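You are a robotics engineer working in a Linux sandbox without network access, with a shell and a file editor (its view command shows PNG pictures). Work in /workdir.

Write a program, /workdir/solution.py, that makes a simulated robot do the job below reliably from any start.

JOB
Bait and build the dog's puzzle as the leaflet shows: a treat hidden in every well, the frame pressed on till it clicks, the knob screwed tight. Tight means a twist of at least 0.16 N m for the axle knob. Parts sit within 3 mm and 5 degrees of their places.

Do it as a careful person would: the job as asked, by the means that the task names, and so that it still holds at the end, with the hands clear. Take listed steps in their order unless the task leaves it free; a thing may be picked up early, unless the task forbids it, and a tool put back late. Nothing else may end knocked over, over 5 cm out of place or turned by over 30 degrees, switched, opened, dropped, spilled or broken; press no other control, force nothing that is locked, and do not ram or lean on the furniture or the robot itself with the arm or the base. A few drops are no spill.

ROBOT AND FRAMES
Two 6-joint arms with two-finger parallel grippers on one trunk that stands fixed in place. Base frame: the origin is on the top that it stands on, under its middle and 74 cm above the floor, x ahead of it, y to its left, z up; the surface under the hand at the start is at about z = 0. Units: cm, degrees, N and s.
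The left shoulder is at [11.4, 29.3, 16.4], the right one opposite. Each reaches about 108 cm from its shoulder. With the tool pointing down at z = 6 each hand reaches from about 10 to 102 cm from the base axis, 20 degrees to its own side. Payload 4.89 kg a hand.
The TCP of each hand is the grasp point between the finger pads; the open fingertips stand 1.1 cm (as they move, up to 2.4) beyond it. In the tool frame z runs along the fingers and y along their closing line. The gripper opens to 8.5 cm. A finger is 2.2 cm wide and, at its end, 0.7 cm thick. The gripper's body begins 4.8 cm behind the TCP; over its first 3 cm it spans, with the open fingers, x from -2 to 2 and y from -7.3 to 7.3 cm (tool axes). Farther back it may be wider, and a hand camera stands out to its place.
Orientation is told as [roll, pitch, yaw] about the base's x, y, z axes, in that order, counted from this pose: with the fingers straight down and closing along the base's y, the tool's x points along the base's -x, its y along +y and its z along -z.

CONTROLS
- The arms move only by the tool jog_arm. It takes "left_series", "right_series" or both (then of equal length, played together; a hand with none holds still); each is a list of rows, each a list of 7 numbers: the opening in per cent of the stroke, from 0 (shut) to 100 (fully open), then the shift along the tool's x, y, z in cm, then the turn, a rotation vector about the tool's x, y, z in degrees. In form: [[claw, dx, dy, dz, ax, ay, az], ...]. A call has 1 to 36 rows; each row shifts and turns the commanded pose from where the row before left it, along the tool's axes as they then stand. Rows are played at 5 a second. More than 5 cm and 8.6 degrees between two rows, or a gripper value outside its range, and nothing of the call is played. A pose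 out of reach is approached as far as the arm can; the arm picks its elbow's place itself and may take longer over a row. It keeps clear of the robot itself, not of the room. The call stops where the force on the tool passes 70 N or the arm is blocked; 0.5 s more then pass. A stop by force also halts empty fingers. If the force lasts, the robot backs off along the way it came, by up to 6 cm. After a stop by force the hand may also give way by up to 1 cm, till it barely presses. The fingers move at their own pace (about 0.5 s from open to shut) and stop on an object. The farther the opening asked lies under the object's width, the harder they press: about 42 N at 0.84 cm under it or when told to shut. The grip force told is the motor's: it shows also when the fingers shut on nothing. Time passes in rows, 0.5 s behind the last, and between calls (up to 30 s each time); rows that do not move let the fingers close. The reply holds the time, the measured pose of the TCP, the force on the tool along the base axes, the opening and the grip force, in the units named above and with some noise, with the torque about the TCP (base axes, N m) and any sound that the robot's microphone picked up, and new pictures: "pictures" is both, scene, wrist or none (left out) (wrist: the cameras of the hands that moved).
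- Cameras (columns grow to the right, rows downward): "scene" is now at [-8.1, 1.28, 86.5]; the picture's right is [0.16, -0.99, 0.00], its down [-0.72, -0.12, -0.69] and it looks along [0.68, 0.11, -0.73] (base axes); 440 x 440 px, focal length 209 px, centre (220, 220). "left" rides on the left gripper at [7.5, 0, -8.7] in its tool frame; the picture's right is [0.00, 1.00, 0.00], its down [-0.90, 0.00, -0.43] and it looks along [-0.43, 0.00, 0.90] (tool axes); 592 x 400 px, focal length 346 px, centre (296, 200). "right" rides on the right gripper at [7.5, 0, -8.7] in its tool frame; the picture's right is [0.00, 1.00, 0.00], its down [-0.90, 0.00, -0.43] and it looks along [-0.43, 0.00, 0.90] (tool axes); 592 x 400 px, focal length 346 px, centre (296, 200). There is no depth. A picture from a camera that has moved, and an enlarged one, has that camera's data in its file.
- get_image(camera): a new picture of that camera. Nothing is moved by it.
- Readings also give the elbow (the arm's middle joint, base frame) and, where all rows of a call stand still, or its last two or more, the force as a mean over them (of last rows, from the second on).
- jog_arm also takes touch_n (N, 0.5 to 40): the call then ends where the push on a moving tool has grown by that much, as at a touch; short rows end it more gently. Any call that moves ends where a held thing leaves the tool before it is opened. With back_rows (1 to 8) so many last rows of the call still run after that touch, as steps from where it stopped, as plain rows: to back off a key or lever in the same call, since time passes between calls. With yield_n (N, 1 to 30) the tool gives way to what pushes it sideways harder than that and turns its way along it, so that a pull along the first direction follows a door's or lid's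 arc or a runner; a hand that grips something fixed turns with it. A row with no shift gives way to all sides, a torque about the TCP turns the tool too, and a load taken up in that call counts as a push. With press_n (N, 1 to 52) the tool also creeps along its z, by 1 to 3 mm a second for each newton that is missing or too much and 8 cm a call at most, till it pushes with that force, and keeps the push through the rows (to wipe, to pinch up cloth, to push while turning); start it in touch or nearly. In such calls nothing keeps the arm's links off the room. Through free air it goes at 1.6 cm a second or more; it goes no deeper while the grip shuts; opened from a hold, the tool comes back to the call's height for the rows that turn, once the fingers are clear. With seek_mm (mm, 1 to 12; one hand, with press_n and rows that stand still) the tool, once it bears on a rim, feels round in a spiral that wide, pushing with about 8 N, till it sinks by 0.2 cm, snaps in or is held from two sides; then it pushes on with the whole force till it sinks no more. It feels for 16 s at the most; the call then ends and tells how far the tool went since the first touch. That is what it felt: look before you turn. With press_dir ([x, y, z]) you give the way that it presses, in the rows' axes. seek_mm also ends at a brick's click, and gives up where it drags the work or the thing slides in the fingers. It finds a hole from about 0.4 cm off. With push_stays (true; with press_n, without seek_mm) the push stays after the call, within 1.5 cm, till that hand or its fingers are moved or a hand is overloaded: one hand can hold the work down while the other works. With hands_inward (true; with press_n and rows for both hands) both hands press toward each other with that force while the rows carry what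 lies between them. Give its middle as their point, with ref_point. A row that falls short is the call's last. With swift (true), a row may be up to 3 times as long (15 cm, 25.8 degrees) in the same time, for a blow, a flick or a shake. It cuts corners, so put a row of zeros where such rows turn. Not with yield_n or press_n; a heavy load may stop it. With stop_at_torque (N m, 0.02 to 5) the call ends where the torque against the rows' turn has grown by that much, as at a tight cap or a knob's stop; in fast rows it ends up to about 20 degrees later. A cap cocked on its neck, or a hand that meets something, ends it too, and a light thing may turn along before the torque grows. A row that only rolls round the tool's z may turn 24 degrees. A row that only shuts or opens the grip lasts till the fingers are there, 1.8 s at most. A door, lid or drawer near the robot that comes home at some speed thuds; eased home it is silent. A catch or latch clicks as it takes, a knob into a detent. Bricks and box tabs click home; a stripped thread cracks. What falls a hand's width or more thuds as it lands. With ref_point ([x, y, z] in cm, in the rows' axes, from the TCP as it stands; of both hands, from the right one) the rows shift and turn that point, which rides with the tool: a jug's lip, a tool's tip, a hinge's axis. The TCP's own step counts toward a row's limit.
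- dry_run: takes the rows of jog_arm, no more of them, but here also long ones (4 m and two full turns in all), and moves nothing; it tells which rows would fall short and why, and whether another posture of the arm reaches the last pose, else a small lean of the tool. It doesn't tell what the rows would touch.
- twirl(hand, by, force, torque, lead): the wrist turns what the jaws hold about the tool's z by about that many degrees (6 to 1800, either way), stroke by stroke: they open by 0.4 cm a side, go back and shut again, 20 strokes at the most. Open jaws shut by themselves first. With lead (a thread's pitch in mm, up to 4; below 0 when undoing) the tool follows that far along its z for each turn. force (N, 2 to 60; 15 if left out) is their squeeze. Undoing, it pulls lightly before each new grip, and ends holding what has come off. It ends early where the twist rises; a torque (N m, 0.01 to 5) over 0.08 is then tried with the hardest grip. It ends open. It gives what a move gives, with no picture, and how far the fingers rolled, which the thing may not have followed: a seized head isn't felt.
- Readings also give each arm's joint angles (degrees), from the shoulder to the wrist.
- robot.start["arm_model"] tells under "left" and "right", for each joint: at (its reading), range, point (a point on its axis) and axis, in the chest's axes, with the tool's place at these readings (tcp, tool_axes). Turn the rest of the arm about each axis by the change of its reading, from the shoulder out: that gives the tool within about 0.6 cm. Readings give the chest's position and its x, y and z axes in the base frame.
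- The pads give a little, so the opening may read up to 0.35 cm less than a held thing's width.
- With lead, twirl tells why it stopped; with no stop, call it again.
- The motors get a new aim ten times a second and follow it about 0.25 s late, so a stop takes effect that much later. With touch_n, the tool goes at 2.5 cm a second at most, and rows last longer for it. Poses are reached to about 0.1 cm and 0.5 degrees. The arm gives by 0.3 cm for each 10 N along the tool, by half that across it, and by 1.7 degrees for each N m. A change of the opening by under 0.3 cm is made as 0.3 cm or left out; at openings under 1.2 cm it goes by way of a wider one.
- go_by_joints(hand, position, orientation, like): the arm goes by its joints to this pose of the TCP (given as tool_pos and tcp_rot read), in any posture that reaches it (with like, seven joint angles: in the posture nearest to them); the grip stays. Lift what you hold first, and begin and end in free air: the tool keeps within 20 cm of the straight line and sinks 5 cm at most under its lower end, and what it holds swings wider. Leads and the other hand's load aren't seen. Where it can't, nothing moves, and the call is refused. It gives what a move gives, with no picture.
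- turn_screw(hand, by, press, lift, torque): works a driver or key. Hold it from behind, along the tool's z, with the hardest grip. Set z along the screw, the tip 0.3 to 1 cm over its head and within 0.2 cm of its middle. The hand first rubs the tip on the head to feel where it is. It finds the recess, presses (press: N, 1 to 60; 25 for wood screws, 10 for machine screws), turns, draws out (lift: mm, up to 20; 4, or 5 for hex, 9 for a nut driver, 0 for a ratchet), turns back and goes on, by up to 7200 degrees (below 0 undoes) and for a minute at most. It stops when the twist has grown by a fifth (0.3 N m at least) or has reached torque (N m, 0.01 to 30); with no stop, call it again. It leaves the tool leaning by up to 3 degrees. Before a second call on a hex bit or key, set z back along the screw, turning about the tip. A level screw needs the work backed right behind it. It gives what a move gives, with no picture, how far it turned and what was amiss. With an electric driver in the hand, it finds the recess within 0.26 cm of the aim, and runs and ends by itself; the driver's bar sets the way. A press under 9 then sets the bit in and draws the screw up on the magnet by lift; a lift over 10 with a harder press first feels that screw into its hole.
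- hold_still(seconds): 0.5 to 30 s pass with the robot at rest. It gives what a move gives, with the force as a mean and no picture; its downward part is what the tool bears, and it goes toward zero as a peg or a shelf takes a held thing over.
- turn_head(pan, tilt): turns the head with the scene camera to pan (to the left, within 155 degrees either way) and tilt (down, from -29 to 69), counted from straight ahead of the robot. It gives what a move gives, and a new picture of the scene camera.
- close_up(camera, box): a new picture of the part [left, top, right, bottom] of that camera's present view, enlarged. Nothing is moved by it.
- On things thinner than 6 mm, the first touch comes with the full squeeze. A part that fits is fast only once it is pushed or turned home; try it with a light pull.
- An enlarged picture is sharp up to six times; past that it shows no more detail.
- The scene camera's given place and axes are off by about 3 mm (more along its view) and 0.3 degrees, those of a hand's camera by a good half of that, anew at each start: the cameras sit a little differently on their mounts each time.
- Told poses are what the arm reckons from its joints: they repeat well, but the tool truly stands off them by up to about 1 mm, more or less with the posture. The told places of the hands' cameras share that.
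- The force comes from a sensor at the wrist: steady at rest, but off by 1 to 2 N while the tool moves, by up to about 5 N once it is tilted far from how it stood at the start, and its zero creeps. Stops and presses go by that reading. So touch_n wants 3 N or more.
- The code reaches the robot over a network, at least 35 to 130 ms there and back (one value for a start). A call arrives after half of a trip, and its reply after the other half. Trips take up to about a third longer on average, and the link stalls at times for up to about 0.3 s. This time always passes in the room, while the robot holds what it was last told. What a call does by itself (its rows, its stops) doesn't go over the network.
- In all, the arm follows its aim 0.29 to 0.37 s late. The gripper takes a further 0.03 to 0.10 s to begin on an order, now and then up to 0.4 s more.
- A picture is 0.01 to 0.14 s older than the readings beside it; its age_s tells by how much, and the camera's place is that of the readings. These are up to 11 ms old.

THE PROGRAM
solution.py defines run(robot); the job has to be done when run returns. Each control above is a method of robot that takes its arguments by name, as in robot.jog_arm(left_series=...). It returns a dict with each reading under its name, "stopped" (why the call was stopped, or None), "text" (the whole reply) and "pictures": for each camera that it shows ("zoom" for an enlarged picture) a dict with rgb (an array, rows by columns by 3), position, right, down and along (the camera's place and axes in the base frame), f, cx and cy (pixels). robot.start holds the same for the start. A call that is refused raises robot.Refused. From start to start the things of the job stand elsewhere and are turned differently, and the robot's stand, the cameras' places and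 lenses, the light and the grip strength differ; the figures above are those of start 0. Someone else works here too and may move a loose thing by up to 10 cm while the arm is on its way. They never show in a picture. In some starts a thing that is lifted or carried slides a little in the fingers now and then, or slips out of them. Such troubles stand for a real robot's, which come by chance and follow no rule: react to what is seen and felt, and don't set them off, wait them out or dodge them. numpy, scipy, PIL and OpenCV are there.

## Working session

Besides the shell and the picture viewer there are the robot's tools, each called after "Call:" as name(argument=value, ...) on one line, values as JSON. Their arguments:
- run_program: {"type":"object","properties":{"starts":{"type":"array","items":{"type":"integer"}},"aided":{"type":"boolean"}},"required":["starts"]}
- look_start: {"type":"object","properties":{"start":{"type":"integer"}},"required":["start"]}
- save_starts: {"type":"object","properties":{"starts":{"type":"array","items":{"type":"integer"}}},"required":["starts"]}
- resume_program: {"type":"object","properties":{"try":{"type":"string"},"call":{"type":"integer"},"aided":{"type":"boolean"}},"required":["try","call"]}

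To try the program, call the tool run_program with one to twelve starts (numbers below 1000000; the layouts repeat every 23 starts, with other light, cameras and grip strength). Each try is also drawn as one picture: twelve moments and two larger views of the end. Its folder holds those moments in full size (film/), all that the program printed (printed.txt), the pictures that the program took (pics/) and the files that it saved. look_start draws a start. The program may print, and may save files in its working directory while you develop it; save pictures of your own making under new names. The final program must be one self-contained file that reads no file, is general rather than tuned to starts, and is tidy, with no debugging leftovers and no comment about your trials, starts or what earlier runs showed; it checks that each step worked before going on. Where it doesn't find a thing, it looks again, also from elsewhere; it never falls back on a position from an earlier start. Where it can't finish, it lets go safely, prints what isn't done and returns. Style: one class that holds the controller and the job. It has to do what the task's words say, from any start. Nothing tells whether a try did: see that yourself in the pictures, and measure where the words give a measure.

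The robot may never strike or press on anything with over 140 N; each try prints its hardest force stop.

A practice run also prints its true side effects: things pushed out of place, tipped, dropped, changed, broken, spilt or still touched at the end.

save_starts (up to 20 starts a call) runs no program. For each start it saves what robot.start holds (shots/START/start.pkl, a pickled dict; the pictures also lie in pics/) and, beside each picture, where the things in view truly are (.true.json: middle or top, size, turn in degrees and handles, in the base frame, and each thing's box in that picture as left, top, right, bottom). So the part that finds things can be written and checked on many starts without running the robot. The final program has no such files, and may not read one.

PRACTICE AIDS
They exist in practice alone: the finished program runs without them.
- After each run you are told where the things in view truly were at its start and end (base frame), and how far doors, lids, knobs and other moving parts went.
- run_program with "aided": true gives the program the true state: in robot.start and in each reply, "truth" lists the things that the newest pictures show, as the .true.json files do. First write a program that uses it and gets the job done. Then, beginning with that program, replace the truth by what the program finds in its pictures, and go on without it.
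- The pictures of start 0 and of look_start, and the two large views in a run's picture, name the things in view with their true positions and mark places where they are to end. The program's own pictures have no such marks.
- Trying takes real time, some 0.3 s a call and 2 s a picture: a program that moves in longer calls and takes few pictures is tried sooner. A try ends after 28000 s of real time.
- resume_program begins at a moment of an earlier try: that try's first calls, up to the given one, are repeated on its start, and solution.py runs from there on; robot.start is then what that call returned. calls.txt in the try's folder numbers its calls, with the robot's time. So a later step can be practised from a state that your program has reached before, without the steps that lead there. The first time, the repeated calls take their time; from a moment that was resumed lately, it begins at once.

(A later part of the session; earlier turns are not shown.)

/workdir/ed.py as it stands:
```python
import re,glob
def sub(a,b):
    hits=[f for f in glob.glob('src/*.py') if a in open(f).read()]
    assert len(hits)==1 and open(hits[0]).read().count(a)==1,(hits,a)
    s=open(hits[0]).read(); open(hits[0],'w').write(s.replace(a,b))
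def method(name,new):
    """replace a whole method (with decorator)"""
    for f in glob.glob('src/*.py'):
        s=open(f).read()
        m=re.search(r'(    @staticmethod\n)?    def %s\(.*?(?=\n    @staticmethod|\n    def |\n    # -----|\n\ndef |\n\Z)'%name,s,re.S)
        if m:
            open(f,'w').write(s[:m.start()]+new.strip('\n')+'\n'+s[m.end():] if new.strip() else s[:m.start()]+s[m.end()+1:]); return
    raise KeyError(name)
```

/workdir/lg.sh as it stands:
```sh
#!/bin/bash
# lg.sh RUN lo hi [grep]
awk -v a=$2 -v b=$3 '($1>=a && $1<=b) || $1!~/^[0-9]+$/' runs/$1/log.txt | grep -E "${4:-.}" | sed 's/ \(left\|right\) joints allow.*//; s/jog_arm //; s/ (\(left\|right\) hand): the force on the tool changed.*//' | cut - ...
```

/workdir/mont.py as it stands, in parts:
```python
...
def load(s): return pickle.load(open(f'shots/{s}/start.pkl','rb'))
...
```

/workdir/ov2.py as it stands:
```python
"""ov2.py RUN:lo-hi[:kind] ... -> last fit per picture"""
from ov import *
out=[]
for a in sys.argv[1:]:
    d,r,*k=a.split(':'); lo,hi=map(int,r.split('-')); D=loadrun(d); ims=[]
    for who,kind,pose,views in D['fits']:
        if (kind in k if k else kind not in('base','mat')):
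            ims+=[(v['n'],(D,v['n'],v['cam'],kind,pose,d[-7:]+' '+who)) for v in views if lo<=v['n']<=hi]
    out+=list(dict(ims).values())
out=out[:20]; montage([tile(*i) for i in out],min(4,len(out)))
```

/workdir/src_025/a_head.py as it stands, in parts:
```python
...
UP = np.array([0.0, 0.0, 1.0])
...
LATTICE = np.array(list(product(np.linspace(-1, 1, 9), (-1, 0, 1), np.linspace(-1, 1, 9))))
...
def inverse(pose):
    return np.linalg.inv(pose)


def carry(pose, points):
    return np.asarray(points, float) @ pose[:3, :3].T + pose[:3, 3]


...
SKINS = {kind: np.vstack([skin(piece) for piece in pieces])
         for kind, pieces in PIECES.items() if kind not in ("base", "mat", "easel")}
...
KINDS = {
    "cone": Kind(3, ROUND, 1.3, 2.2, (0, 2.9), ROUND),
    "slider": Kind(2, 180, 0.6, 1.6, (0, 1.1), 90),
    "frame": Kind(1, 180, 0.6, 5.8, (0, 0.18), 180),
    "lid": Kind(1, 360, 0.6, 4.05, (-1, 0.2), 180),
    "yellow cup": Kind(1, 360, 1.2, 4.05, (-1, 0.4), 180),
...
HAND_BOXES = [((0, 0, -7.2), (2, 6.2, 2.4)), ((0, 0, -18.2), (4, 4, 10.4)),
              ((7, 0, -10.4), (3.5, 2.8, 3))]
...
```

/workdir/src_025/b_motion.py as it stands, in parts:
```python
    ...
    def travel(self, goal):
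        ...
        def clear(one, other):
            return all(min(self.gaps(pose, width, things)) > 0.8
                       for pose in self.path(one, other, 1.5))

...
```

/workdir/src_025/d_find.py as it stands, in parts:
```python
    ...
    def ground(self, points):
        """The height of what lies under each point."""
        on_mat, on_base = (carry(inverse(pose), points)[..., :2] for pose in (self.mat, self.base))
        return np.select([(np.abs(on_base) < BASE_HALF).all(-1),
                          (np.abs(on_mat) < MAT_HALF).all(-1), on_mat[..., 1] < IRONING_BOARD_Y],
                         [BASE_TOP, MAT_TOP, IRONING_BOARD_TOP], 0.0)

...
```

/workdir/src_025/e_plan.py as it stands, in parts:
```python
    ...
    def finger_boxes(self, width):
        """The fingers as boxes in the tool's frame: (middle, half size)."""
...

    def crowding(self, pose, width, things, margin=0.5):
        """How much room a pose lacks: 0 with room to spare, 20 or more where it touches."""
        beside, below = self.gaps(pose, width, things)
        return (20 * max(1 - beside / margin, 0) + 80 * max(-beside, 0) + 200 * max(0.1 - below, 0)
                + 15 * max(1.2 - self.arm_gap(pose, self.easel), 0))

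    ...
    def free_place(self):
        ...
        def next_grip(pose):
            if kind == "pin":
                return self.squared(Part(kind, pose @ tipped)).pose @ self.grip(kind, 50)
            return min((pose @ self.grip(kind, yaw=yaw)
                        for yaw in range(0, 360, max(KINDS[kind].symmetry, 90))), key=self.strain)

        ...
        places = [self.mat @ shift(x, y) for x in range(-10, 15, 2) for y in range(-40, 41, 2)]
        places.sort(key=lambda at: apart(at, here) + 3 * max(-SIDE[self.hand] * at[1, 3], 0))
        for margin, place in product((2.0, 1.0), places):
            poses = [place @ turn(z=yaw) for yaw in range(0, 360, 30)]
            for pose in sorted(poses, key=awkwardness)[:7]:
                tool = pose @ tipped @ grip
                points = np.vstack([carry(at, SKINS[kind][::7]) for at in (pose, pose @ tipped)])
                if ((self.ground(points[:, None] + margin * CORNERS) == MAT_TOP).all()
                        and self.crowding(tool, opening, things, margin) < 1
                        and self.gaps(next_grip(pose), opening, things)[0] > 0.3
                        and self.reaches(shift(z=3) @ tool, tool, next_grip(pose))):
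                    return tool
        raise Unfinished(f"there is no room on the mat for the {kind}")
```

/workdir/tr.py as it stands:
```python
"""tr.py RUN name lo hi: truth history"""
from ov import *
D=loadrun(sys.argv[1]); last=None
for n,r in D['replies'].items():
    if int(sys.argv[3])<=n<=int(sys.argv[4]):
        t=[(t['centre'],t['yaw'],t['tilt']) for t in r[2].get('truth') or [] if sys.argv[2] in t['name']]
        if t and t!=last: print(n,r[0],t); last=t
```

View /workdir/pics/z1.png

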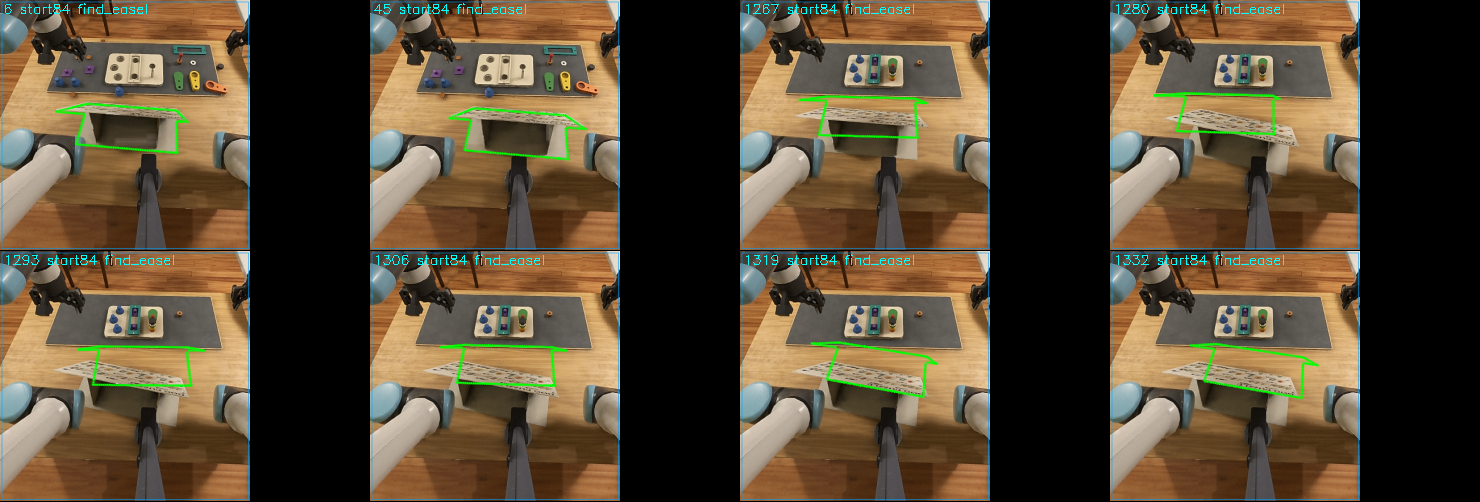

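```bash
cd /workdir && W=175 ./lg.sh 025_start81 919 1270 "pick|check_load|settle|touch_n|STEP|fit\(base" | sed 's/ T\[[^]]*\]//' | grep -v "^....  *[0-9.]*   *fit(base" | head -110
```

```text
 927 1255.5 === STEP 19 the lock pin
 930 1259.8 settle(<51.60 -1.12 11.52 y-0.1 t0.0>) -> None (0.01 0.00 0.02)(0.02 -0.06 0.03)
 931 1259.8 * {'touch_n': 5} pos[51.63, -1.12, 6.53] rot[0.0, -0.1, -0.1] F[0.0, 1.8, -0.3] w7.51 g0.1 
 947 1276.3  * {'touch_n': 5} pos[55.57, -15.46, 9.5] rot[-0.1, 0.0, 30.1] F[0.0, 1.6, 0.5] w3.24 g0.0 
 949 1281.8 pick(pin) -> None in hand <-0.05 -0.04 -8.52 y-30.1 t0.4> w1.76 g40.4
 954 1287.6  check_load() -> None in hand <-0.11 0.01 -8.57 y-30.1 t0.1> w1.76 g40.2
 960 1295.5  settle(<48.27 -1.15 17.31 y-75.0 t0.2>) -> None (-0.03 0.02 0.01)(0.17 -0.27 0.03)
 961 1295.5  * {'touch_n': 6, 'yield_n': 2} pos[48.36, -1.12, 12.87] rot[0.0, -0.3, -75.0] F[0.9, 1.9, 0.6] w1.76 g40.3 stopped in row 25
 962 1301.0  * {'touch_n': 6, 'yield_n': 2} pos[48.38, -1.1, 12.84] rot[0.0, -0.3, -75.0] F[0.8, 1.8, 0.4] w1.76 g39.9 stopped in row 4
 965 1306.0  check_load() -> None in hand <-0.08 0.01 -8.60 y-30.1 t0.1> w1.76 g40.2
 967 1307.2  settle(<48.33 -0.90 17.34 y-75.0 t0.1>) -> None (0.00 0.00 0.06)(-0.02 0.13 -0.00)
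 968 1307.2  * {'touch_n': 6, 'yield_n': 2} pos[48.36, -0.87, 16.85] rot[0.2, 0.2, -75.0] F[0.6, 2.2, 0.8] w1.76 g40.5 stopped in row 6
 969 1308.9  * {'touch_n': 6, 'yield_n': 2} pos[48.36, -0.86, 16.85] rot[0.2, 0.2, -75.0] F[0.5, 2.3, 1.4] w1.76 g40.6 stopped in row 3
 972 1312.3  check_load() -> None in hand <-0.06 -0.00 -8.64 y-30.1 t0.1> w1.76 g40.4
 978 1320.3  settle(<48.49 -1.16 17.36 y-74.9 t0.1>) -> None (-0.00 -0.02 -0.04)(0.04 0.19 -0.25)
 979 1320.3  * {'touch_n': 6, 'yield_n': 2} pos[48.41, -1.16, 16.65] rot[0.0, 0.2, -74.7] F[-0.4, 1.7, 0.6] w1.76 g40.3 stopped in row 6
 980 1322.0  * {'touch_n': 6, 'yield_n': 2} pos[48.41, -1.14, 12.83] rot[-0.2, 0.4, -74.8] F[0.4, 1.8, 0.5] w1.76 g40.3 stopped in row 22
 981 1326.9  * {'touch_n': 6, 'yield_n': 2} pos[48.41, -1.13, 12.82] rot[-0.2, 0.4, -74.7] F[0.5, 2.0, 0.0] w1.76 g40.3 stopped in row 3
 984 1331.8  check_load() -> None in hand <-0.05 0.05 -8.66 y-30.1 t0.1> w1.76 g40.2
 990 1339.8  settle(<48.03 -1.03 17.38 y-75.0 t0.1>) -> None (0.02 -0.03 -0.05)(-0.49 0.28 0.15)
 991 1339.8  * {'touch_n': 6, 'yield_n': 2} pos[48.0, -1.03, 16.84] rot[0.5, 0.2, -75.0] F[-0.3, 2.4, 0.9] w1.76 g39.6 stopped in row 6
 992 1341.4  * {'touch_n': 6, 'yield_n': 2} pos[48.0, -1.03, 16.84] rot[0.5, 0.2, -75.0] F[0.2, 2.5, 1.1] w1.76 g40.2 stopped in row 3
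 995 1344.8  check_load() -> None in hand <-0.03 0.04 -8.68 y-30.1 t0.1> w1.76 g40.2
1001 1352.8  settle(<48.20 -1.28 17.40 y-75.0 t0.1>) -> None (-0.01 -0.01 0.04)(-0.02 0.12 -0.38)
1002 1352.8  * {'touch_n': 6, 'yield_n': 2} pos[48.25, -1.32, 16.74] rot[0.1, 0.1, -74.6] F[-0.6, 1.2, -0.4] w1.76 g39.5 stopped in row 7
1003 1354.6  * {'touch_n': 6, 'yield_n': 2} pos[48.26, -1.27, 15.69] rot[0.1, 0.1, -74.6] F[0.2, 1.9, -0.8] w1.76 g40.2 stopped in row 8
1004 1356.7  * {'touch_n': 6, 'yield_n': 2} pos[48.32, -1.23, 12.95] rot[0.1, 0.1, -74.6] F[1.4, 2.1, 0.0] w1.76 g40.3 stopped in row 17
1005 1360.5  * {'touch_n': 6, 'yield_n': 2} pos[48.37, -1.21, 12.88] rot[0.1, 0.1, -74.6] F[0.8, 2.0, -0.2] w1.76 g40.3 stopped in row 4
1006 1364.5 STEP !! Setback("the pin won't go into its place")
1009 1369.1  * {'touch_n': 4} pos[55.59, -15.49, 9.72] rot[0.0, -0.2, 30.1] F[0.6, 1.8, -0.1] w1.76 g40.3 
1011 1374.9 === STEP 19 the lock pin
1018 1385.0 settle(<51.60 -1.07 11.50 y-0.1 t0.0>) -> None (-0.00 -0.03 0.01)(-0.27 0.34 0.13)
1019 1385.0 * {'touch_n': 5} pos[51.59, -1.07, 6.56] rot[0.3, 0.3, -0.2] F[0.2, 2.1, -0.2] w7.57 g0.1 
1035 1401.5  * {'touch_n': 5} pos[55.53, -15.5, 9.59] rot[0.0, -0.1, 29.9] F[0.3, 2.3, 0.0] w3.28 g0.0 
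1037 1406.5 pick(pin) -> None in hand <0.03 -0.04 -8.60 y-30.4 t0.1> w1.76 g37.2
1042 1410.7  check_load() -> None in hand <0.01 -0.03 -8.64 y-30.4 t0.2> w1.76 g37.4
1048 1418.7  settle(<48.26 -1.05 17.37 y75.3 t0.2>) -> None (-0.05 0.07 0.02)(-0.07 0.10 0.04)
1049 1418.7  * {'touch_n': 6, 'yield_n': 2} pos[48.34, -1.01, 12.91] rot[0.2, -0.1, 75.3] F[0.3, 2.2, 0.1] w1.76 g37.5 stopped in row 25
1050 1424.2  * {'touch_n': 6, 'yield_n': 2} pos[48.39, -0.99, 12.86] rot[0.3, 0.0, 75.3] F[0.2, 2.1, 0.3] w1.76 g37.8 stopped in row 4
1053 1429.2  check_load() -> None in hand <0.00 -0.02 -8.67 y-30.4 t0.2> w1.76 g37.6
1059 1437.1  settle(<48.11 -1.19 17.38 y75.3 t0.2>) -> None (0.00 0.02 -0.02)(0.07 -0.18 -0.08)
1060 1437.1  * {'touch_n': 6, 'yield_n': 2} pos[48.18, -1.23, 15.81] rot[0.3, 0.3, 75.4] F[0.6, 2.0, 0.5] w1.76 g37.1 stopped in row 11
1061 1439.8  * {'touch_n': 6, 'yield_n': 2} pos[48.19, -1.22, 15.8] rot[0.4, 0.3, 75.4] F[0.4, 1.7, 1.3] w1.76 g37.3 stopped in row 3
1064 1443.7  check_load() -> None in hand <0.06 -0.01 -8.69 y-30.4 t0.2> w1.76 g37.5
1070 1451.6  settle(<48.10 -0.94 17.42 y75.3 t0.2>) -> None (-0.04 -0.02 0.14)(0.06 0.06 0.12)
1071 1451.6  * {'touch_n': 6, 'yield_n': 2} pos[48.12, -0.91, 16.79] rot[0.1, -0.1, 75.2] F[0.1, 1.6, -0.1] w1.76 g37.2 stopped in row 5
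1072 1453.0  * {'touch_n': 6, 'yield_n': 2} pos[48.12, -0.92, 16.79] rot[0.1, -0.1, 75.2] F[0.0, 1.6, -0.1] w1.76 g37.2 stopped in row 3
1075 1456.5  check_load() -> None in hand <0.04 0.00 -8.72 y-30.4 t0.3> w1.76 g37.4
1081 1464.5  settle(<48.43 -1.24 17.44 y75.4 t0.3>) -> None (-0.06 0.03 0.06)(0.15 -0.08 -0.04)
1082 1464.5  * {'touch_n': 6, 'yield_n': 2} pos[48.4, -1.2, 16.62] rot[0.0, -0.3, 75.4] F[-0.2, 1.5, 0.3] w1.76 g37.2 stopped in row 6
1083 1466.2  * {'touch_n': 6, 'yield_n': 2} pos[48.41, -1.13, 15.59] rot[0.2, -0.4, 75.4] F[0.7, 1.8, -1.5] w1.76 g37.3 stopped in row 9
1084 1468.3  * {'touch_n': 6, 'yield_n': 2} pos[48.4, -1.09, 12.89] rot[0.3, -0.4, 75.4] F[1.5, 1.8, 0.3] w1.76 g37.1 stopped in row 17
1085 1472.3  * {'touch_n': 6, 'yield_n': 2} pos[48.4, -1.09, 12.89] rot[0.3, -0.4, 75.4] F[1.1, 1.9, -0.2] w1.76 g37.3 stopped in row 4
1088 1477.2  check_load() -> None in hand <0.04 -0.04 -8.74 y-30.4 t0.4> w1.76 g36.7
1094 1485.2  settle(<48.42 -0.96 17.45 y75.3 t0.4>) -> None (0.01 0.02 0.04)(-0.09 -0.03 0.03)
1095 1485.2  * {'touch_n': 6, 'yield_n': 2} pos[48.39, -1.0, 16.59] rot[0.2, -0.3, 75.3] F[0.5, 2.1, -1.0] w1.76 g37.1 stopped in row 7
1096 1487.1  * {'touch_n': 6, 'yield_n': 2} pos[48.38, -0.99, 15.61] rot[0.2, -0.3, 75.3] F[0.1, 2.1, -0.6] w1.76 g37.4 stopped in row 8
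1097 1489.2  * {'touch_n': 6, 'yield_n': 2} pos[48.41, -0.98, 12.87] rot[0.3, -0.3, 75.3] F[-0.3, 2.4, 0.6] w1.76 g37.2 stopped in row 18
1098 1493.2  * {'touch_n': 6, 'yield_n': 2} pos[48.41, -0.97, 12.86] rot[0.3, -0.3, 75.3] F[-0.3, 2.2, 0.8] w1.76 g37.4 stopped in row 4
1099 1497.1 STEP !! Setback("the pin won't go into its place")
1102 1500.2  * {'touch_n': 4} pos[55.48, -15.52, 9.77] rot[-0.1, -0.4, 30.6] F[0.7, 1.9, -1.0] w1.76 g37.2 
1104 1506.0 === STEP 19 the lock pin
1111 1516.0 settle(<51.61 -1.07 11.49 y-0.1 t0.0>) -> None (-0.01 0.03 0.04)(-0.19 -0.36 -0.36)
1112 1516.0 * {'touch_n': 5} pos[51.63, -1.05, 6.51] rot[0.2, -0.4, 0.3] F[0.3, 1.9, -0.7] w7.57 g0.0 
1128 1532.6  * {'touch_n': 5} pos[55.45, -15.49, 9.54] rot[0.2, -0.1, 29.8] F[0.4, 2.1, -1.0] w3.24 g0.0 
1130 1537.6 pick(pin) -> None in hand <0.08 -0.00 -8.56 y-29.8 t0.2> w1.76 g39.5
1136 1542.8  check_load() -> None in hand <0.08 -0.01 -8.60 y-29.8 t0.2> w1.76 g40.0
1142 1550.7  settle(<48.27 -1.09 17.31 y74.7 t0.2>) -> None (0.03 0.01 -0.05)(0.11 0.06 0.02)
1143 1550.7  * {'touch_n': 6, 'yield_n': 2} pos[48.33, -1.09, 12.94] rot[0.1, 0.1, 74.7] F[0.5, 1.8, 0.0] w1.76 g40.1 stopped in row 25
1144 1556.3  * {'touch_n': 6, 'yield_n': 2} pos[48.36, -1.07, 12.9] rot[0.2, 0.1, 74.7] F[0.3, 2.2, -0.1] w1.76 g39.6 stopped in row 3
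1147 1561.2  check_load() -> None in hand <0.09 -0.04 -8.63 y-29.8 t0.3> w1.76 g40.2
1153 1569.1  settle(<48.10 -1.28 17.36 y74.7 t0.2>) -> None (-0.01 0.04 -0.04)(-0.17 0.07 0.03)
1154 1569.1  * {'touch_n': 6, 'yield_n': 2} pos[48.17, -1.18, 16.62] rot[0.2, -0.2, 74.7] F[0.5, 2.9, -0.7] w1.76 g39.9 stopped in row 7
1155 1571.0  * {'touch_n': 6, 'yield_n': 2} pos[48.17, -1.14, 13.11] rot[0.2, -0.2, 74.7] F[1.7, 2.6, 0.3] w1.76 g40.1 stopped in row 20
1156 1575.6  * {'touch_n': 6, 'yield_n': 2} pos[48.26, -1.15, 13.03] rot[0.2, -0.2, 74.7] F[1.6, 2.1, 0.1] w1.76 g39.8 stopped in row 4
1159 1580.3  check_load() -> None in hand <0.13 -0.05 -8.66 y-29.8 t0.3> w1.76 g40.1
1165 1588.2  settle(<48.08 -1.00 17.38 y74.7 t0.3>) -> None (-0.02 0.03 -0.01)(0.14 0.08 -0.07)
1166 1588.2  * {'touch_n': 6, 'yield_n': 2} pos[48.14, -1.01, 16.54] rot[-0.1, 0.1, 74.8] F[0.5, 2.3, -1.0] w1.76 g39.6 stopped in row 7
1167 1590.2  * {'touch_n': 6, 'yield_n': 2} pos[48.21, -1.0, 13.07] rot[-0.1, 0.1, 74.8] F[1.3, 1.5, -0.2] w1.76 g40.0 stopped in row 20
1168 1594.6  * {'touch_n': 6, 'yield_n': 2} pos[48.23, -1.0, 13.02] rot[-0.1, 0.1, 74.8] F[-0.1, 1.7, -0.2] w1.76 g39.3 stopped in row 4
1171 1599.4  check_load() -> None in hand <0.10 -0.03 -8.67 y-29.8 t0.4> w1.76 g40.2
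1177 1607.4  settle(<48.39 -1.31 17.41 y74.7 t0.3>) -> None (0.02 0.03 0.01)(0.06 -0.09 0.02)
1178 1607.4  * {'touch_n': 6, 'yield_n': 2} pos[48.38, -1.34, 16.75] rot[0.2, -0.3, 74.7] F[0.8, 2.2, 0.4] w1.76 g39.9 stopped in row 6
1179 1609.1  * {'touch_n': 6, 'yield_n': 2} pos[48.38, -1.34, 16.74] rot[0.2, -0.3, 74.7] F[0.8, 2.4, 0.4] w1.76 g40.6 stopped in row 3
1182 1612.5  check_load() -> None in hand <0.11 -0.01 -8.69 y-29.8 t0.5> w1.76 g39.7
1188 1620.5  settle(<48.40 -1.03 17.40 y74.7 t0.5>) -> None (0.03 0.02 0.03)(-0.06 -0.10 -0.29)
1189 1620.5  * {'touch_n': 6, 'yield_n': 2} pos[48.38, -1.03, 15.58] rot[0.2, -0.1, 74.6] F[-0.1, 2.5, 0.5] w1.76 g40.0 stopped in row 11
1190 1623.2  * {'touch_n': 6, 'yield_n': 2} pos[48.35, -1.0, 12.88] rot[0.2, -0.1, 74.6] F[0.9, 2.2, 0.1] w1.76 g39.4 stopped in row 18
1191 1627.2  * {'touch_n': 6, 'yield_n': 2} pos[48.36, -1.0, 12.87] rot[0.3, -0.1, 74.6] F[0.9, 1.9, 0.3] w1.76 g39.6 stopped in row 3
1192 1631.0 STEP !! Setback("the pin won't go into its place")
1195 1634.0  * {'touch_n': 4} pos[55.41, -15.67, 11.51] rot[0.3, -0.5, 30.0] F[0.5, 2.2, -0.1] w1.76 g39.9 stopped in row 7
1197 1638.7 === STEP 19 the lock pin
1201 1643.6 settle(<51.56 -1.05 11.50 y-0.1 t0.0>) -> None (0.00 0.00 -0.01)(-0.01 -0.06 0.02)
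1202 1643.6 * {'touch_n': 5} pos[51.59, -1.02, 6.52] rot[0.0, -0.1, -0.1] F[-0.2, 0.9, -0.9] w7.51 g0.1 
1223 1665.3  * {'touch_n': 5} pos[55.72, -15.08, 9.58] rot[-2.4, 1.7, 29.9] F[1.2, 2.1, -0.3] w3.31 g0.0 
1225 1670.3 pick(pin) -> None in hand <-0.02 0.05 -8.61 y-29.9 t0.3> w1.76 g33.3
1230 1674.3  check_load() -> None in hand <-0.11 0.07 -8.65 y-29.9 t0.6> w1.76 g33.9
1236 1682.2  settle(<48.31 -1.04 17.37 y-0.2 t0.6>) -> None (0.02 0.03 0.01)(-0.04 0.12 -0.18)
1237 1682.2  * {'touch_n': 6, 'yield_n': 2} pos[48.3, -1.1, 10.81] rot[-0.5, -0.3, 0.0] F[0.5, 4.3, -0.4] w1.76 g34.0 
1245 1696.2 === STEP 20 a last check of a slider
1251 1700.2 === STEP 21 a last check of a slider
1262 1713.8  * {'touch_n': 5} pos[15.98, -9.74, 25.93] rot[-29.9, -0.1, 91.4] F[1.5, 1.9, 0.8] w6.01 g0.0 
```

Call:
save_starts(starts=[84,54,77,81])

```text
shots/84: start.pkl, pics/000_scene.true.json, pics/000_right.true.json, pics/000_left.true.json
shots/54: start.pkl, pics/000_scene.true.json, pics/000_right.true.json, pics/000_left.true.json
shots/77: start.pkl, pics/000_scene.true.json, pics/000_right.true.json, pics/000_left.true.json
shots/81: start.pkl, pics/000_scene.true.json, pics/000_right.true.json, pics/000_left.true.json
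```

```bash
cd /workdir && python3 - <<'E'
from ed import *
method('gaps','''
    def gaps(self, pose, width, things, load=None):
        """How far the hand and its load stay from the things, and from the ground."""
        boxes = self.finger_boxes(width) + HAND_BOXES
        body = carry(pose, np.vstack([middle + half * LATTICE for middle, half in boxes]))
        if load:
            points = carry(load.in_hand, SKINS[load.kind])
            boxes.append(((points.min(0) + points.max(0)) / 2, np.ptp(points, axis=0) / 2))
            body = np.r_[body, carry(pose, points) + 0.1 * UP]
        middles, halves = (np.array(column)[:, None] for column in zip(*boxes))
        near = carry(inverse(pose), things)
        near = near[((near > (middles - halves).min(0) - 2)
                     & (near < (middles + halves).max(0) + 2)).all(1)]
        beyond = np.abs(near - middles) - halves
        beside = np.linalg.norm(np.maximum(beyond, 0), axis=-1) + np.minimum(beyond.max(-1), 0)
        return beside.min(initial=2.0), (body[:, 2] - self.ground(body)).min()
''')
sub('self.gaps(pose, width, things)) > 0.8','self.gaps(pose, width, things, self.load)) > 0.8')
sub('things, margin=0.5):','things, margin=0.5, load=None):')
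sub('beside, below = self.gaps(pose, width, things)','beside, below = self.gaps(pose, width, things, load)')
sub('''things, margin) < 1
                        and self.gaps(next_grip(pose), opening, things)[0] > 0.3
''','''things, margin, self.load) < 1
                        and self.crowding(next_grip(pose), KINDS[kind].width + 0.7, things) < 10
''')
E
for n in 84 54 77 81; do python3 -c "
import json;J=json.load(open('shots/$n/pics/000_scene.true.json'));J=J if isinstance(J,list) else J['things'];print($n,[(t['centre'],t.get('turn')) for t in J if 'leaflet' in t['name']],len(J))"; done; python3 tr.py 023_start61 leaflet 0 3000 | head -20;  python3 tr.py 024_start58 leaflet 0 3000 | head; W=200 ./lg.sh 025_start62 595 680 "pick|check_load|settle|touch_n|STEP|inspect|plan_grip" ; W=200 ./lg.sh 025_start71 655 730 "pick|check_load|settle|touch_n|STEP|inspect|plan_grip"; W=200 ./lg.sh 025_start76 565 641 "pick|check_load|settle|touch_n|STEP|inspect|plan_grip"
```

```text
84 [] 16
54 [] 16
77 [] 16
81 [] 16
69 jog_arm [([20.0, -0.3, 13.3], 88.0, 0)]
1973 jog_arm [([19.3, -0.3, 13.3], 88.0, 0)]
1974 jog_arm [([20.2, 8.9, 13.3], 87.0, 0)]
101 close_up [([21.7, -0.4, 13.3], 91.0, 0)]
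 597  756.4  plan_grip(orange cup) -> (<44.61 -27.04 1.00 y-105.3 t0.0> <-1.00 0.00 2.59 y0.0 t0.0> 4.05 5.55) 
 603  766.1  * {'touch_n': 5} pos[44.89, -26.15, 3.58] rot[0.2, 0.2, -105.4] F[-0.1, -0.2, 0.9] T[0.04, 0.01, 0.0] w5.59 g0.1 
 605  771.4 pick(orange cup) -> None in hand <0.94 -0.02 -2.60 y-0.3 t0.2> w4.08 g34.2
 610  777.7  check_load() -> None in hand <1.09 0.09 -2.66 y-0.3 t0.9> w4.08 g34.0
 616  786.8  settle(<47.32 3.96 13.60 y0.4 t0.9>) -> None (-0.05 0.02 0.01)(0.22 0.16 0.05)
 617  786.8  * {'touch_n': 6, 'yield_n': 2} pos[47.32, 3.97, 6.43] rot[0.2, 1.0, 0.4] F[0.8, 0.4, 0.4] T[0.04, -0.02, -0.02] w4.08 g33.7 
 618  794.9  * {'touch_n': 6, 'yield_n': 2} pos[47.33, 3.97, 5.86] rot[0.2, 0.9, 0.4] F[0.4, -0.2, 1.8] T[0.07, -0.06, 0.0] w4.08 g33.8 
 626  803.7  inspect(orange cup <-1.70 -8.96 0.00 y0.0 t0.0> 0) -> (orange cup <48.36 4.41 3.17 y5.3 t0.1> 0.83) 
 632  808.0  inspect(orange cup <-1.70 -8.96 0.00 y0.0 t0.0> 7) -> (orange cup <48.38 4.41 3.13 y5.3 t0.1> 0.82) 
 632  808.0 STEP !! Setback("the orange cup doesn't sit in its place")
 632  808.0 === STEP 12 the orange cup
 638  812.3  inspect(orange cup <-1.70 -8.96 0.00 y0.0 t0.0> 0) -> (orange cup <48.37 4.39 3.14 y5.3 t0.0> 0.82) 
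 644  816.7  inspect(orange cup <-1.70 -8.96 0.00 y0.0 t0.0> 7) -> (orange cup <48.37 4.41 3.17 y5.3 t0.1> 0.82) 
 666  834.8  plan_grip(orange cup) -> (<48.37 4.41 3.15 y5.4 t0.0> <-0.85 0.00 2.72 y0.0 t10.0> 4.05 5.55) 
 672  856.2  * {'touch_n': 5} pos[47.47, 4.31, 5.82] rot[-0.3, 9.9, 5.4] F[0.1, 0.0, 0.2] T[0.02, 0.02, 0.0] w5.52 g0.1 
 674  861.9 pick(orange cup) -> None in hand <1.35 0.01 -2.50 y-0.0 t10.0> w4.04 g32.6
 674  861.9 STEP !! Setback('the orange cup is askew in the fingers')
 679  870.0  * {'touch_n': 4} pos[65.25, -12.04, 3.77] rot[-0.4, 10.0, -90.0] F[0.3, -0.7, 0.1] T[0.12, 0.03, 0.02] w3.92 g27.6 
 658  773.1  * {'touch_n': 5} pos[42.47, -32.55, 3.58] rot[0.0, 0.2, -0.1] F[0.5, 0.0, 0.8] T[0.01, 0.07, 0.0] w5.51 g0.0 
 660  778.4 pick(yellow cup) -> None in hand <1.01 0.02 -2.56 y0.0 t0.2> w4.05 g33.4
 665  782.9  check_load() -> None in hand <1.05 -0.02 -2.67 y0.1 t0.2> w4.05 g33.7
 671  791.6  settle(<47.29 -10.98 13.59 y0.0 t0.2>) -> None (-0.02 0.02 0.01)(-0.20 0.16 0.12)
 672  791.6  * {'touch_n': 6, 'yield_n': 2} pos[47.33, -10.97, 7.83] rot[-0.1, 0.1, -0.1] F[0.0, 0.2, 2.8] T[-0.02, 0.05, 0.0] w4.05 g32.9 
 680  805.4  inspect(yellow cup <-1.70 -8.96 2.00 y0.0 t0.0> 0) -> (yellow cup <48.42 -11.34 5.05 y-5.2 t0.1> 0.74) 
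 686  809.3  inspect(yellow cup <-1.70 -8.96 2.00 y0.0 t0.0> 7) -> (yellow cup <48.41 -11.32 5.13 y-5.2 t0.1> 0.78) 
 686  809.3 STEP !! Setback("the yellow cup doesn't sit in its place")
 686  809.3 === STEP 14 the yellow cup
 692  813.3  inspect(yellow cup <-1.70 -8.96 2.00 y0.0 t0.0> 0) -> (yellow cup <48.42 -11.33 5.06 y-5.2 t0.1> 0.75) 
 698  817.2  inspect(yellow cup <-1.70 -8.96 2.00 y0.0 t0.0> 7) -> (yellow cup <48.40 -11.32 5.12 y-5.3 t0.1> 0.76) 
 719  834.3  plan_grip(yellow cup) -> (<48.44 -11.33 5.05 y-5.2 t0.2> <-1.00 0.00 2.59 y0.0 t0.0> 4.05 5.55) 
 725  855.8  * {'touch_n': 5} pos[47.43, -11.27, 7.57] rot[0.0, 0.2, -5.1] F[0.0, 0.6, 0.8] T[-0.08, 0.01, 0.0] w5.59 g0.0 
 727  861.2 pick(yellow cup) -> None in hand <1.07 -0.01 -2.53 y-0.1 t0.2> w4.08 g35.5
 570  711.3  * {'touch_n': 5} pos[42.52, -30.52, 3.6] rot[0.4, 0.2, -0.2] F[0.0, 0.1, 0.4] T[0.0, 0.02, 0.03] w5.61 g0.1 
 572  716.9 pick(orange cup) -> None in hand <0.96 -0.01 -2.63 y-0.0 t0.4> w4.08 g33.7
 577  721.9  check_load() -> None in hand <1.00 -0.05 -2.72 y0.3 t0.4> w4.08 g33.3
 583  730.7  settle(<47.30 -1.03 13.62 y-0.2 t0.5>) -> None (-0.05 -0.00 0.02)(-0.20 0.33 0.03)
 584  730.7  * {'touch_n': 6, 'yield_n': 2} pos[47.3, -1.0, 6.41] rot[0.2, 0.3, -0.2] F[0.8, 0.4, 0.2] T[-0.05, 0.04, 0.02] w4.08 g34.6 
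 585  738.7  * {'touch_n': 6, 'yield_n': 2} pos[47.3, -0.99, 5.86] rot[0.2, 0.2, -0.2] F[-0.1, 0.0, 1.9] T[0.08, -0.04, 0.02] w4.08 g33.1 
 593  747.4  inspect(orange cup <-1.70 -8.96 0.00 y0.0 t0.0> 0) -> (orange cup <48.40 -1.44 3.03 y-6.5 t0.1> 0.76) 
 599  751.6  inspect(orange cup <-1.70 -8.96 0.00 y0.0 t0.0> 7) -> (orange cup <48.40 -1.44 3.04 y-6.6 t0.1> 0.76) 
 599  751.6 STEP !! Setback("the orange cup doesn't sit in its place")
 599  751.6 === STEP 12 the orange cup
 605  755.6  inspect(orange cup <-1.70 -8.96 0.00 y0.0 t0.0> 0) -> (orange cup <48.40 -1.45 3.03 y-6.5 t0.1> 0.76) 
 611  759.7  inspect(orange cup <-1.70 -8.96 0.00 y0.0 t0.0> 7) -> (orange cup <48.37 -1.44 3.06 y-6.7 t0.1> 0.77) 
 633  777.4  plan_grip(orange cup) -> (<48.41 -1.46 3.10 y-6.5 t0.1> <-0.85 0.00 2.72 y0.0 t10.0> 4.05 5.55) 
 639  799.5  * {'touch_n': 5} pos[47.52, -1.47, 5.84] rot[-0.3, 10.4, -6.7] F[0.1, 0.4, 0.5] T[-0.06, 0.03, 0.01] w5.52 g0.1 
 641  804.9 pick(orange cup) -> None in hand <1.33 0.08 -2.58 y0.4 t10.1> w4.05 g35.3
 641  804.9 STEP !! Setback('the orange cup is askew in the fingers')
```

```bash
cd /workdir && for r in runs/02[25]_*; do echo -n "${r#runs/} "; grep -E "inspect\((orange|yellow|lid)" $r/log.txt | sed -E 's/.*-> \((...)[a-z ]* <[^y]*(y[-0-9.]+).*/\1 \2/' | tr '\n' ' '; echo; done; W=200 ./lg.sh 025_start54 765 830 "pick|touch_n|STEP|locate|plan_grip";  grep "fit(mat" runs/025_start54/log.txt | cut -c1-120; python3 ov2.py 025_start54:770-815
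```

```text
022_start27 ora y-0.4 yel y0.2 lid y0.5 
022_start44 ora y-0.5 yel y-0.0 lid y-0.1 
022_start49 ora y0.2 yel y0.2 lid y0.5 
022_start51 ora y0.2 yel y0.5 lid y0.3 
022_start52 ora y0.1 yel y0.0 lid y0.4 
022_start55 ora y0.1 yel y0.3 lid y0.1 
025_start54 ora y0.5 yel y0.1 yel y0.6 yel y0.2 lid y0.4 
025_start62 ora y5.3 ora y5.3 ora y5.3 ora y5.3 ora y-6.8 ora y-7.1 ora y-0.1 yel y-0.2 lid y-0.2 
025_start64 ora y0.1 yel y-0.4 lid y0.4 
025_start65 ora y0.0 yel y0.5 lid y0.7 
025_start66 ora y0.2 yel y-0.1 lid y-0.2 
025_start68 ora y0.3 yel y-0.2 lid y-0.3 
025_start71 ora y0.2 yel y-5.2 yel y-5.2 yel y-5.2 yel y-5.3 yel y0.0 lid y-0.4 
025_start76 ora y-6.5 ora y-6.6 ora y-6.5 ora y-6.7 ora y11.9 ora y0.1 ora y1.4 yel y-0.3 lid y-0.4 
025_start77 ora y-0.0 yel y0.4 lid y0.2 
025_start80 ora y-0.2 yel y-0.6 lid y0.1 
025_start81 ora y0.3 yel y0.2 lid y0.1 
025_start84 ora y0.1 yel y-0.1 lid y-0.0 
 770  889.0 locate(treat) -> (treat <34.29 49.10 -0.00 y-2.7 t0.0> 0.96) 
 771  889.0  plan_grip(treat) -> (<34.29 49.10 -0.00 y-0.3 t0.0> <0.00 0.00 2.69 y45.0 t0.0> 2.60 4.10) 
 777  895.1  * {'touch_n': 5} pos[34.3, 49.11, 3.24] rot[-0.4, -0.1, 44.8] F[-0.3, 0.3, 2.1] T[-0.01, -0.06, 0.01] w4.12 g0.1 stopped in row 8
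 778  898.3  pick !! something is in the way of the treat
 778  898.3 STEP !! Setback('something is in the way of the treat')
 778  898.3 === STEP 15 a treat in the yellow cup
 784  901.6 locate(treat) -> (treat <34.27 49.07 -0.00 y-0.7 t0.0> 0.96) 
 785  901.6  plan_grip(treat) -> (<34.27 49.07 -0.00 y-0.3 t0.0> <0.00 0.00 2.69 y15.0 t0.0> 2.60 4.10) 
 791  907.1  * {'touch_n': 5} pos[34.34, 49.06, 3.23] rot[-0.1, -0.2, 14.4] F[-1.2, 0.1, 2.4] T[-0.04, -0.02, -0.02] w4.12 g0.1 stopped in row 8
 792  910.5  pick !! something is in the way of the treat
 792  910.5 STEP !! Setback('something is in the way of the treat')
 792  910.5 === STEP 15 a treat in the yellow cup
 798  914.4 locate(treat) -> (treat <34.27 49.07 0.00 y-0.3 t0.0> 0.95) 
 799  914.4  plan_grip(treat) -> (<34.27 49.07 0.00 y-0.3 t0.0> <0.00 0.00 2.69 y90.0 t0.0> 2.60 4.10) 
 805  921.1  * {'touch_n': 5} pos[34.38, 49.13, 3.27] rot[-0.3, -0.1, 89.7] F[0.6, 0.1, 1.5] T[-0.03, -0.07, 0.01] w4.12 g0.4 stopped in row 8
 806  924.5  pick !! something is in the way of the treat
 806  924.5 STEP !! Setback('something is in the way of the treat')
 806  924.5 === STEP 15 a treat in the yellow cup
 812  929.6 locate(treat) -> (treat <34.27 49.04 -0.01 y-1.1 t0.0> 0.95) 
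 813  929.6  plan_grip(treat) -> (<34.27 49.04 -0.01 y-0.3 t0.0> <0.00 0.00 2.69 y-15.0 t0.0> 2.60 4.10) 
 819  936.0  * {'touch_n': 5} pos[34.24, 48.99, 2.75] rot[-0.1, -0.4, -15.2] F[0.2, -0.1, 0.9] T[0.02, 0.04, 0.0] w4.08 g0.0 
 822  942.4 pick(treat) -> None in hand <-0.01 0.04 -2.75 y14.9 t0.4> w2.56 g1.8
  30   40.3  fit(mat <54.33 7.86 1.00 y0.1 t0.0> (V30)) -> <54.09 8.04 1.00 y0.1 t0.0> 
  34   45.5  fit(mat <54.09 8.04 1.00 y0.1 t0.0> (V34)) -> <54.28 8.01 1.00 y0.0 t0.0> 
  71  108.9  fit(mat <54.28 8.01 1.00 y0.0 t0.0> (V71)) -> <54.20 7.98 1.00 y-0.1 t0.0> 
  75  114.5  fit(mat <54.20 7.98 1.00 y-0.1 t0.0> (V75)) -> <54.18 7.96 1.00 y-0.3 t0.0> 
```

View /workdir/pics/z1.png

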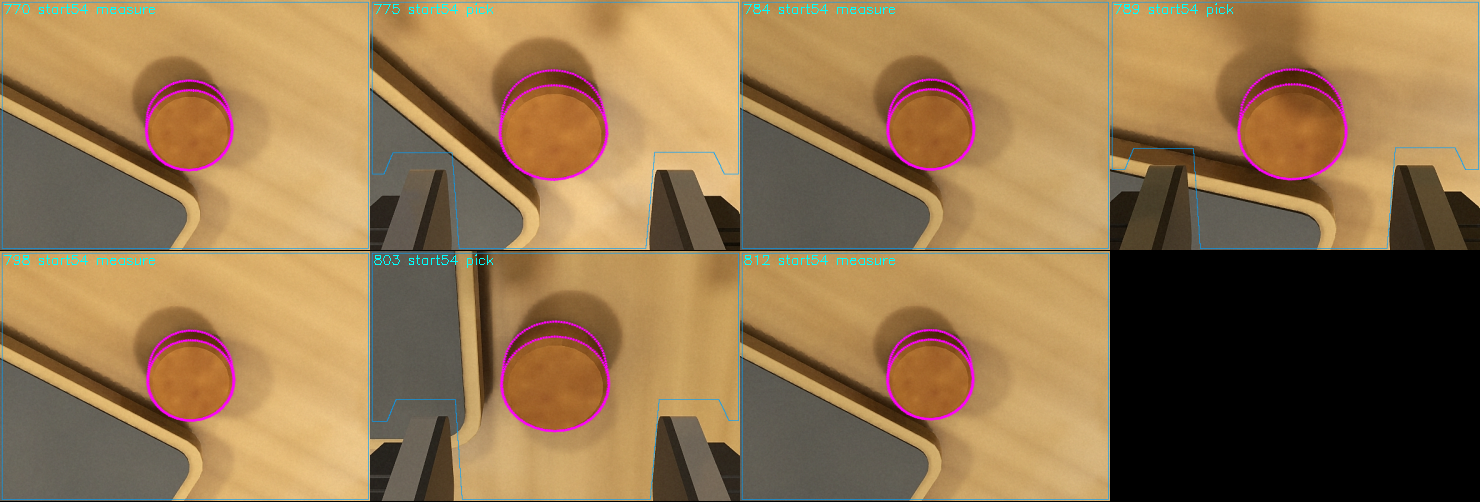

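```bash
cd /workdir && ls && wc -l src/*.py && cat mk.py && cat ed.py && ls runs | tail -30
```

```text
base_x.py
cal.pkl
dbg.py
dbgf.py
e1.py
e2.py
e3.py
e4.py
e5.py
e6.py
easels.pkl
ed.py
exp.py
fall.py
grid.py
keep
lg.sh
lib.py
meas.py
mk.py
mkfall.py
mont.py
ov.py
ov2.py
p1.py
p2.py
p3.py
p4.py
p5.py
p6.py
pics
runs
shots
sm.sh
solution.py
src
src_022
src_025
start0
t1.py
t10.py
t11.py
t12.py
t13.py
t14.py
t15.py
t16.py
t17.py
t18.py
t19.py
t2.py
t20.py
t21.py
t22.py
t23.py
t24.py
t25.py
t26.py
t27.py
t28.py
t29.py
t3.py
t30.py
t31.py
t32.py
t33.py
t4.py
t5.py
t6.py
t7.py
t8.py
t9.py
tr.py
  255 src/a_head.py
  153 src/b_motion.py
  261 src/c_vision.py
  333 src/d_find.py
  214 src/e_plan.py
  373 src/f_job.py
 1589 total
"""mk.py [clean] | [only=1,2,3] [resume=RUNDIR:STEP]"""
import sys,glob,pickle,base64,zlib
src=''.join(open(f).read() for f in sorted(glob.glob('src/*.py')))
a=dict(x.split('=') if '=' in x else (x,1) for x in sys.argv[1:])
if 'clean' not in a:
    st,first=None,0
    if 'resume' in a:
        d,first=a['resume'].split(':'); S=pickle.load(open(f'runs/{d}/dbg.pkl','rb'))['states']; n,b=(first[1:],S[int(first[1:])]) if first[0]=='@' else S['step'+first]; first=0 if first[0]=='@' else first; st=base64.b64encode(zlib.compress(b)).decode(); print('resume at call',n)
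    src+=open('dbg.py').read()+f"STATE={st!r}\nFIRST={first}\nONLY={'['+a['only']+']' if 'only' in a else None}\nEXTRA=[]\n"
if 'exp' in a: src+=open('exp.py').read()
compile(src,'s','exec'); open('solution.py','w').write(src)
import re,glob
def sub(a,b):
    hits=[f for f in glob.glob('src/*.py') if a in open(f).read()]
    assert len(hits)==1 and open(hits[0]).read().count(a)==1,(hits,a)
    s=open(hits[0]).read(); open(hits[0],'w').write(s.replace(a,b))
def method(name,new):
    """replace a whole method (with decorator)"""
    for f in glob.glob('src/*.py'):
        s=open(f).read()
        m=re.search(r'(    @staticmethod\n)?    def %s\(.*?(?=\n    @staticmethod|\n    def |\n    # -----|\n\ndef |\n\Z)'%name,s,re.S)
        if m:
            open(f,'w').write(s[:m.start()]+new.strip('\n')+'\n'+s[m.end():] if new.strip() else s[:m.start()]+s[m.end()+1:]); return
    raise KeyError(name)
018_start27
018_start33
018_start37
018_start40
018_start44
019_start37
022_start27
022_start44
022_start49
022_start51
022_start52
022_start55
023_start48
023_start53
023_start61
024_start54
024_start57
024_start58
025_start54
025_start62
025_start64
025_start65
025_start66
025_start68
025_start71
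025_start76
025_start77
025_start80
025_start81
025_start84
```

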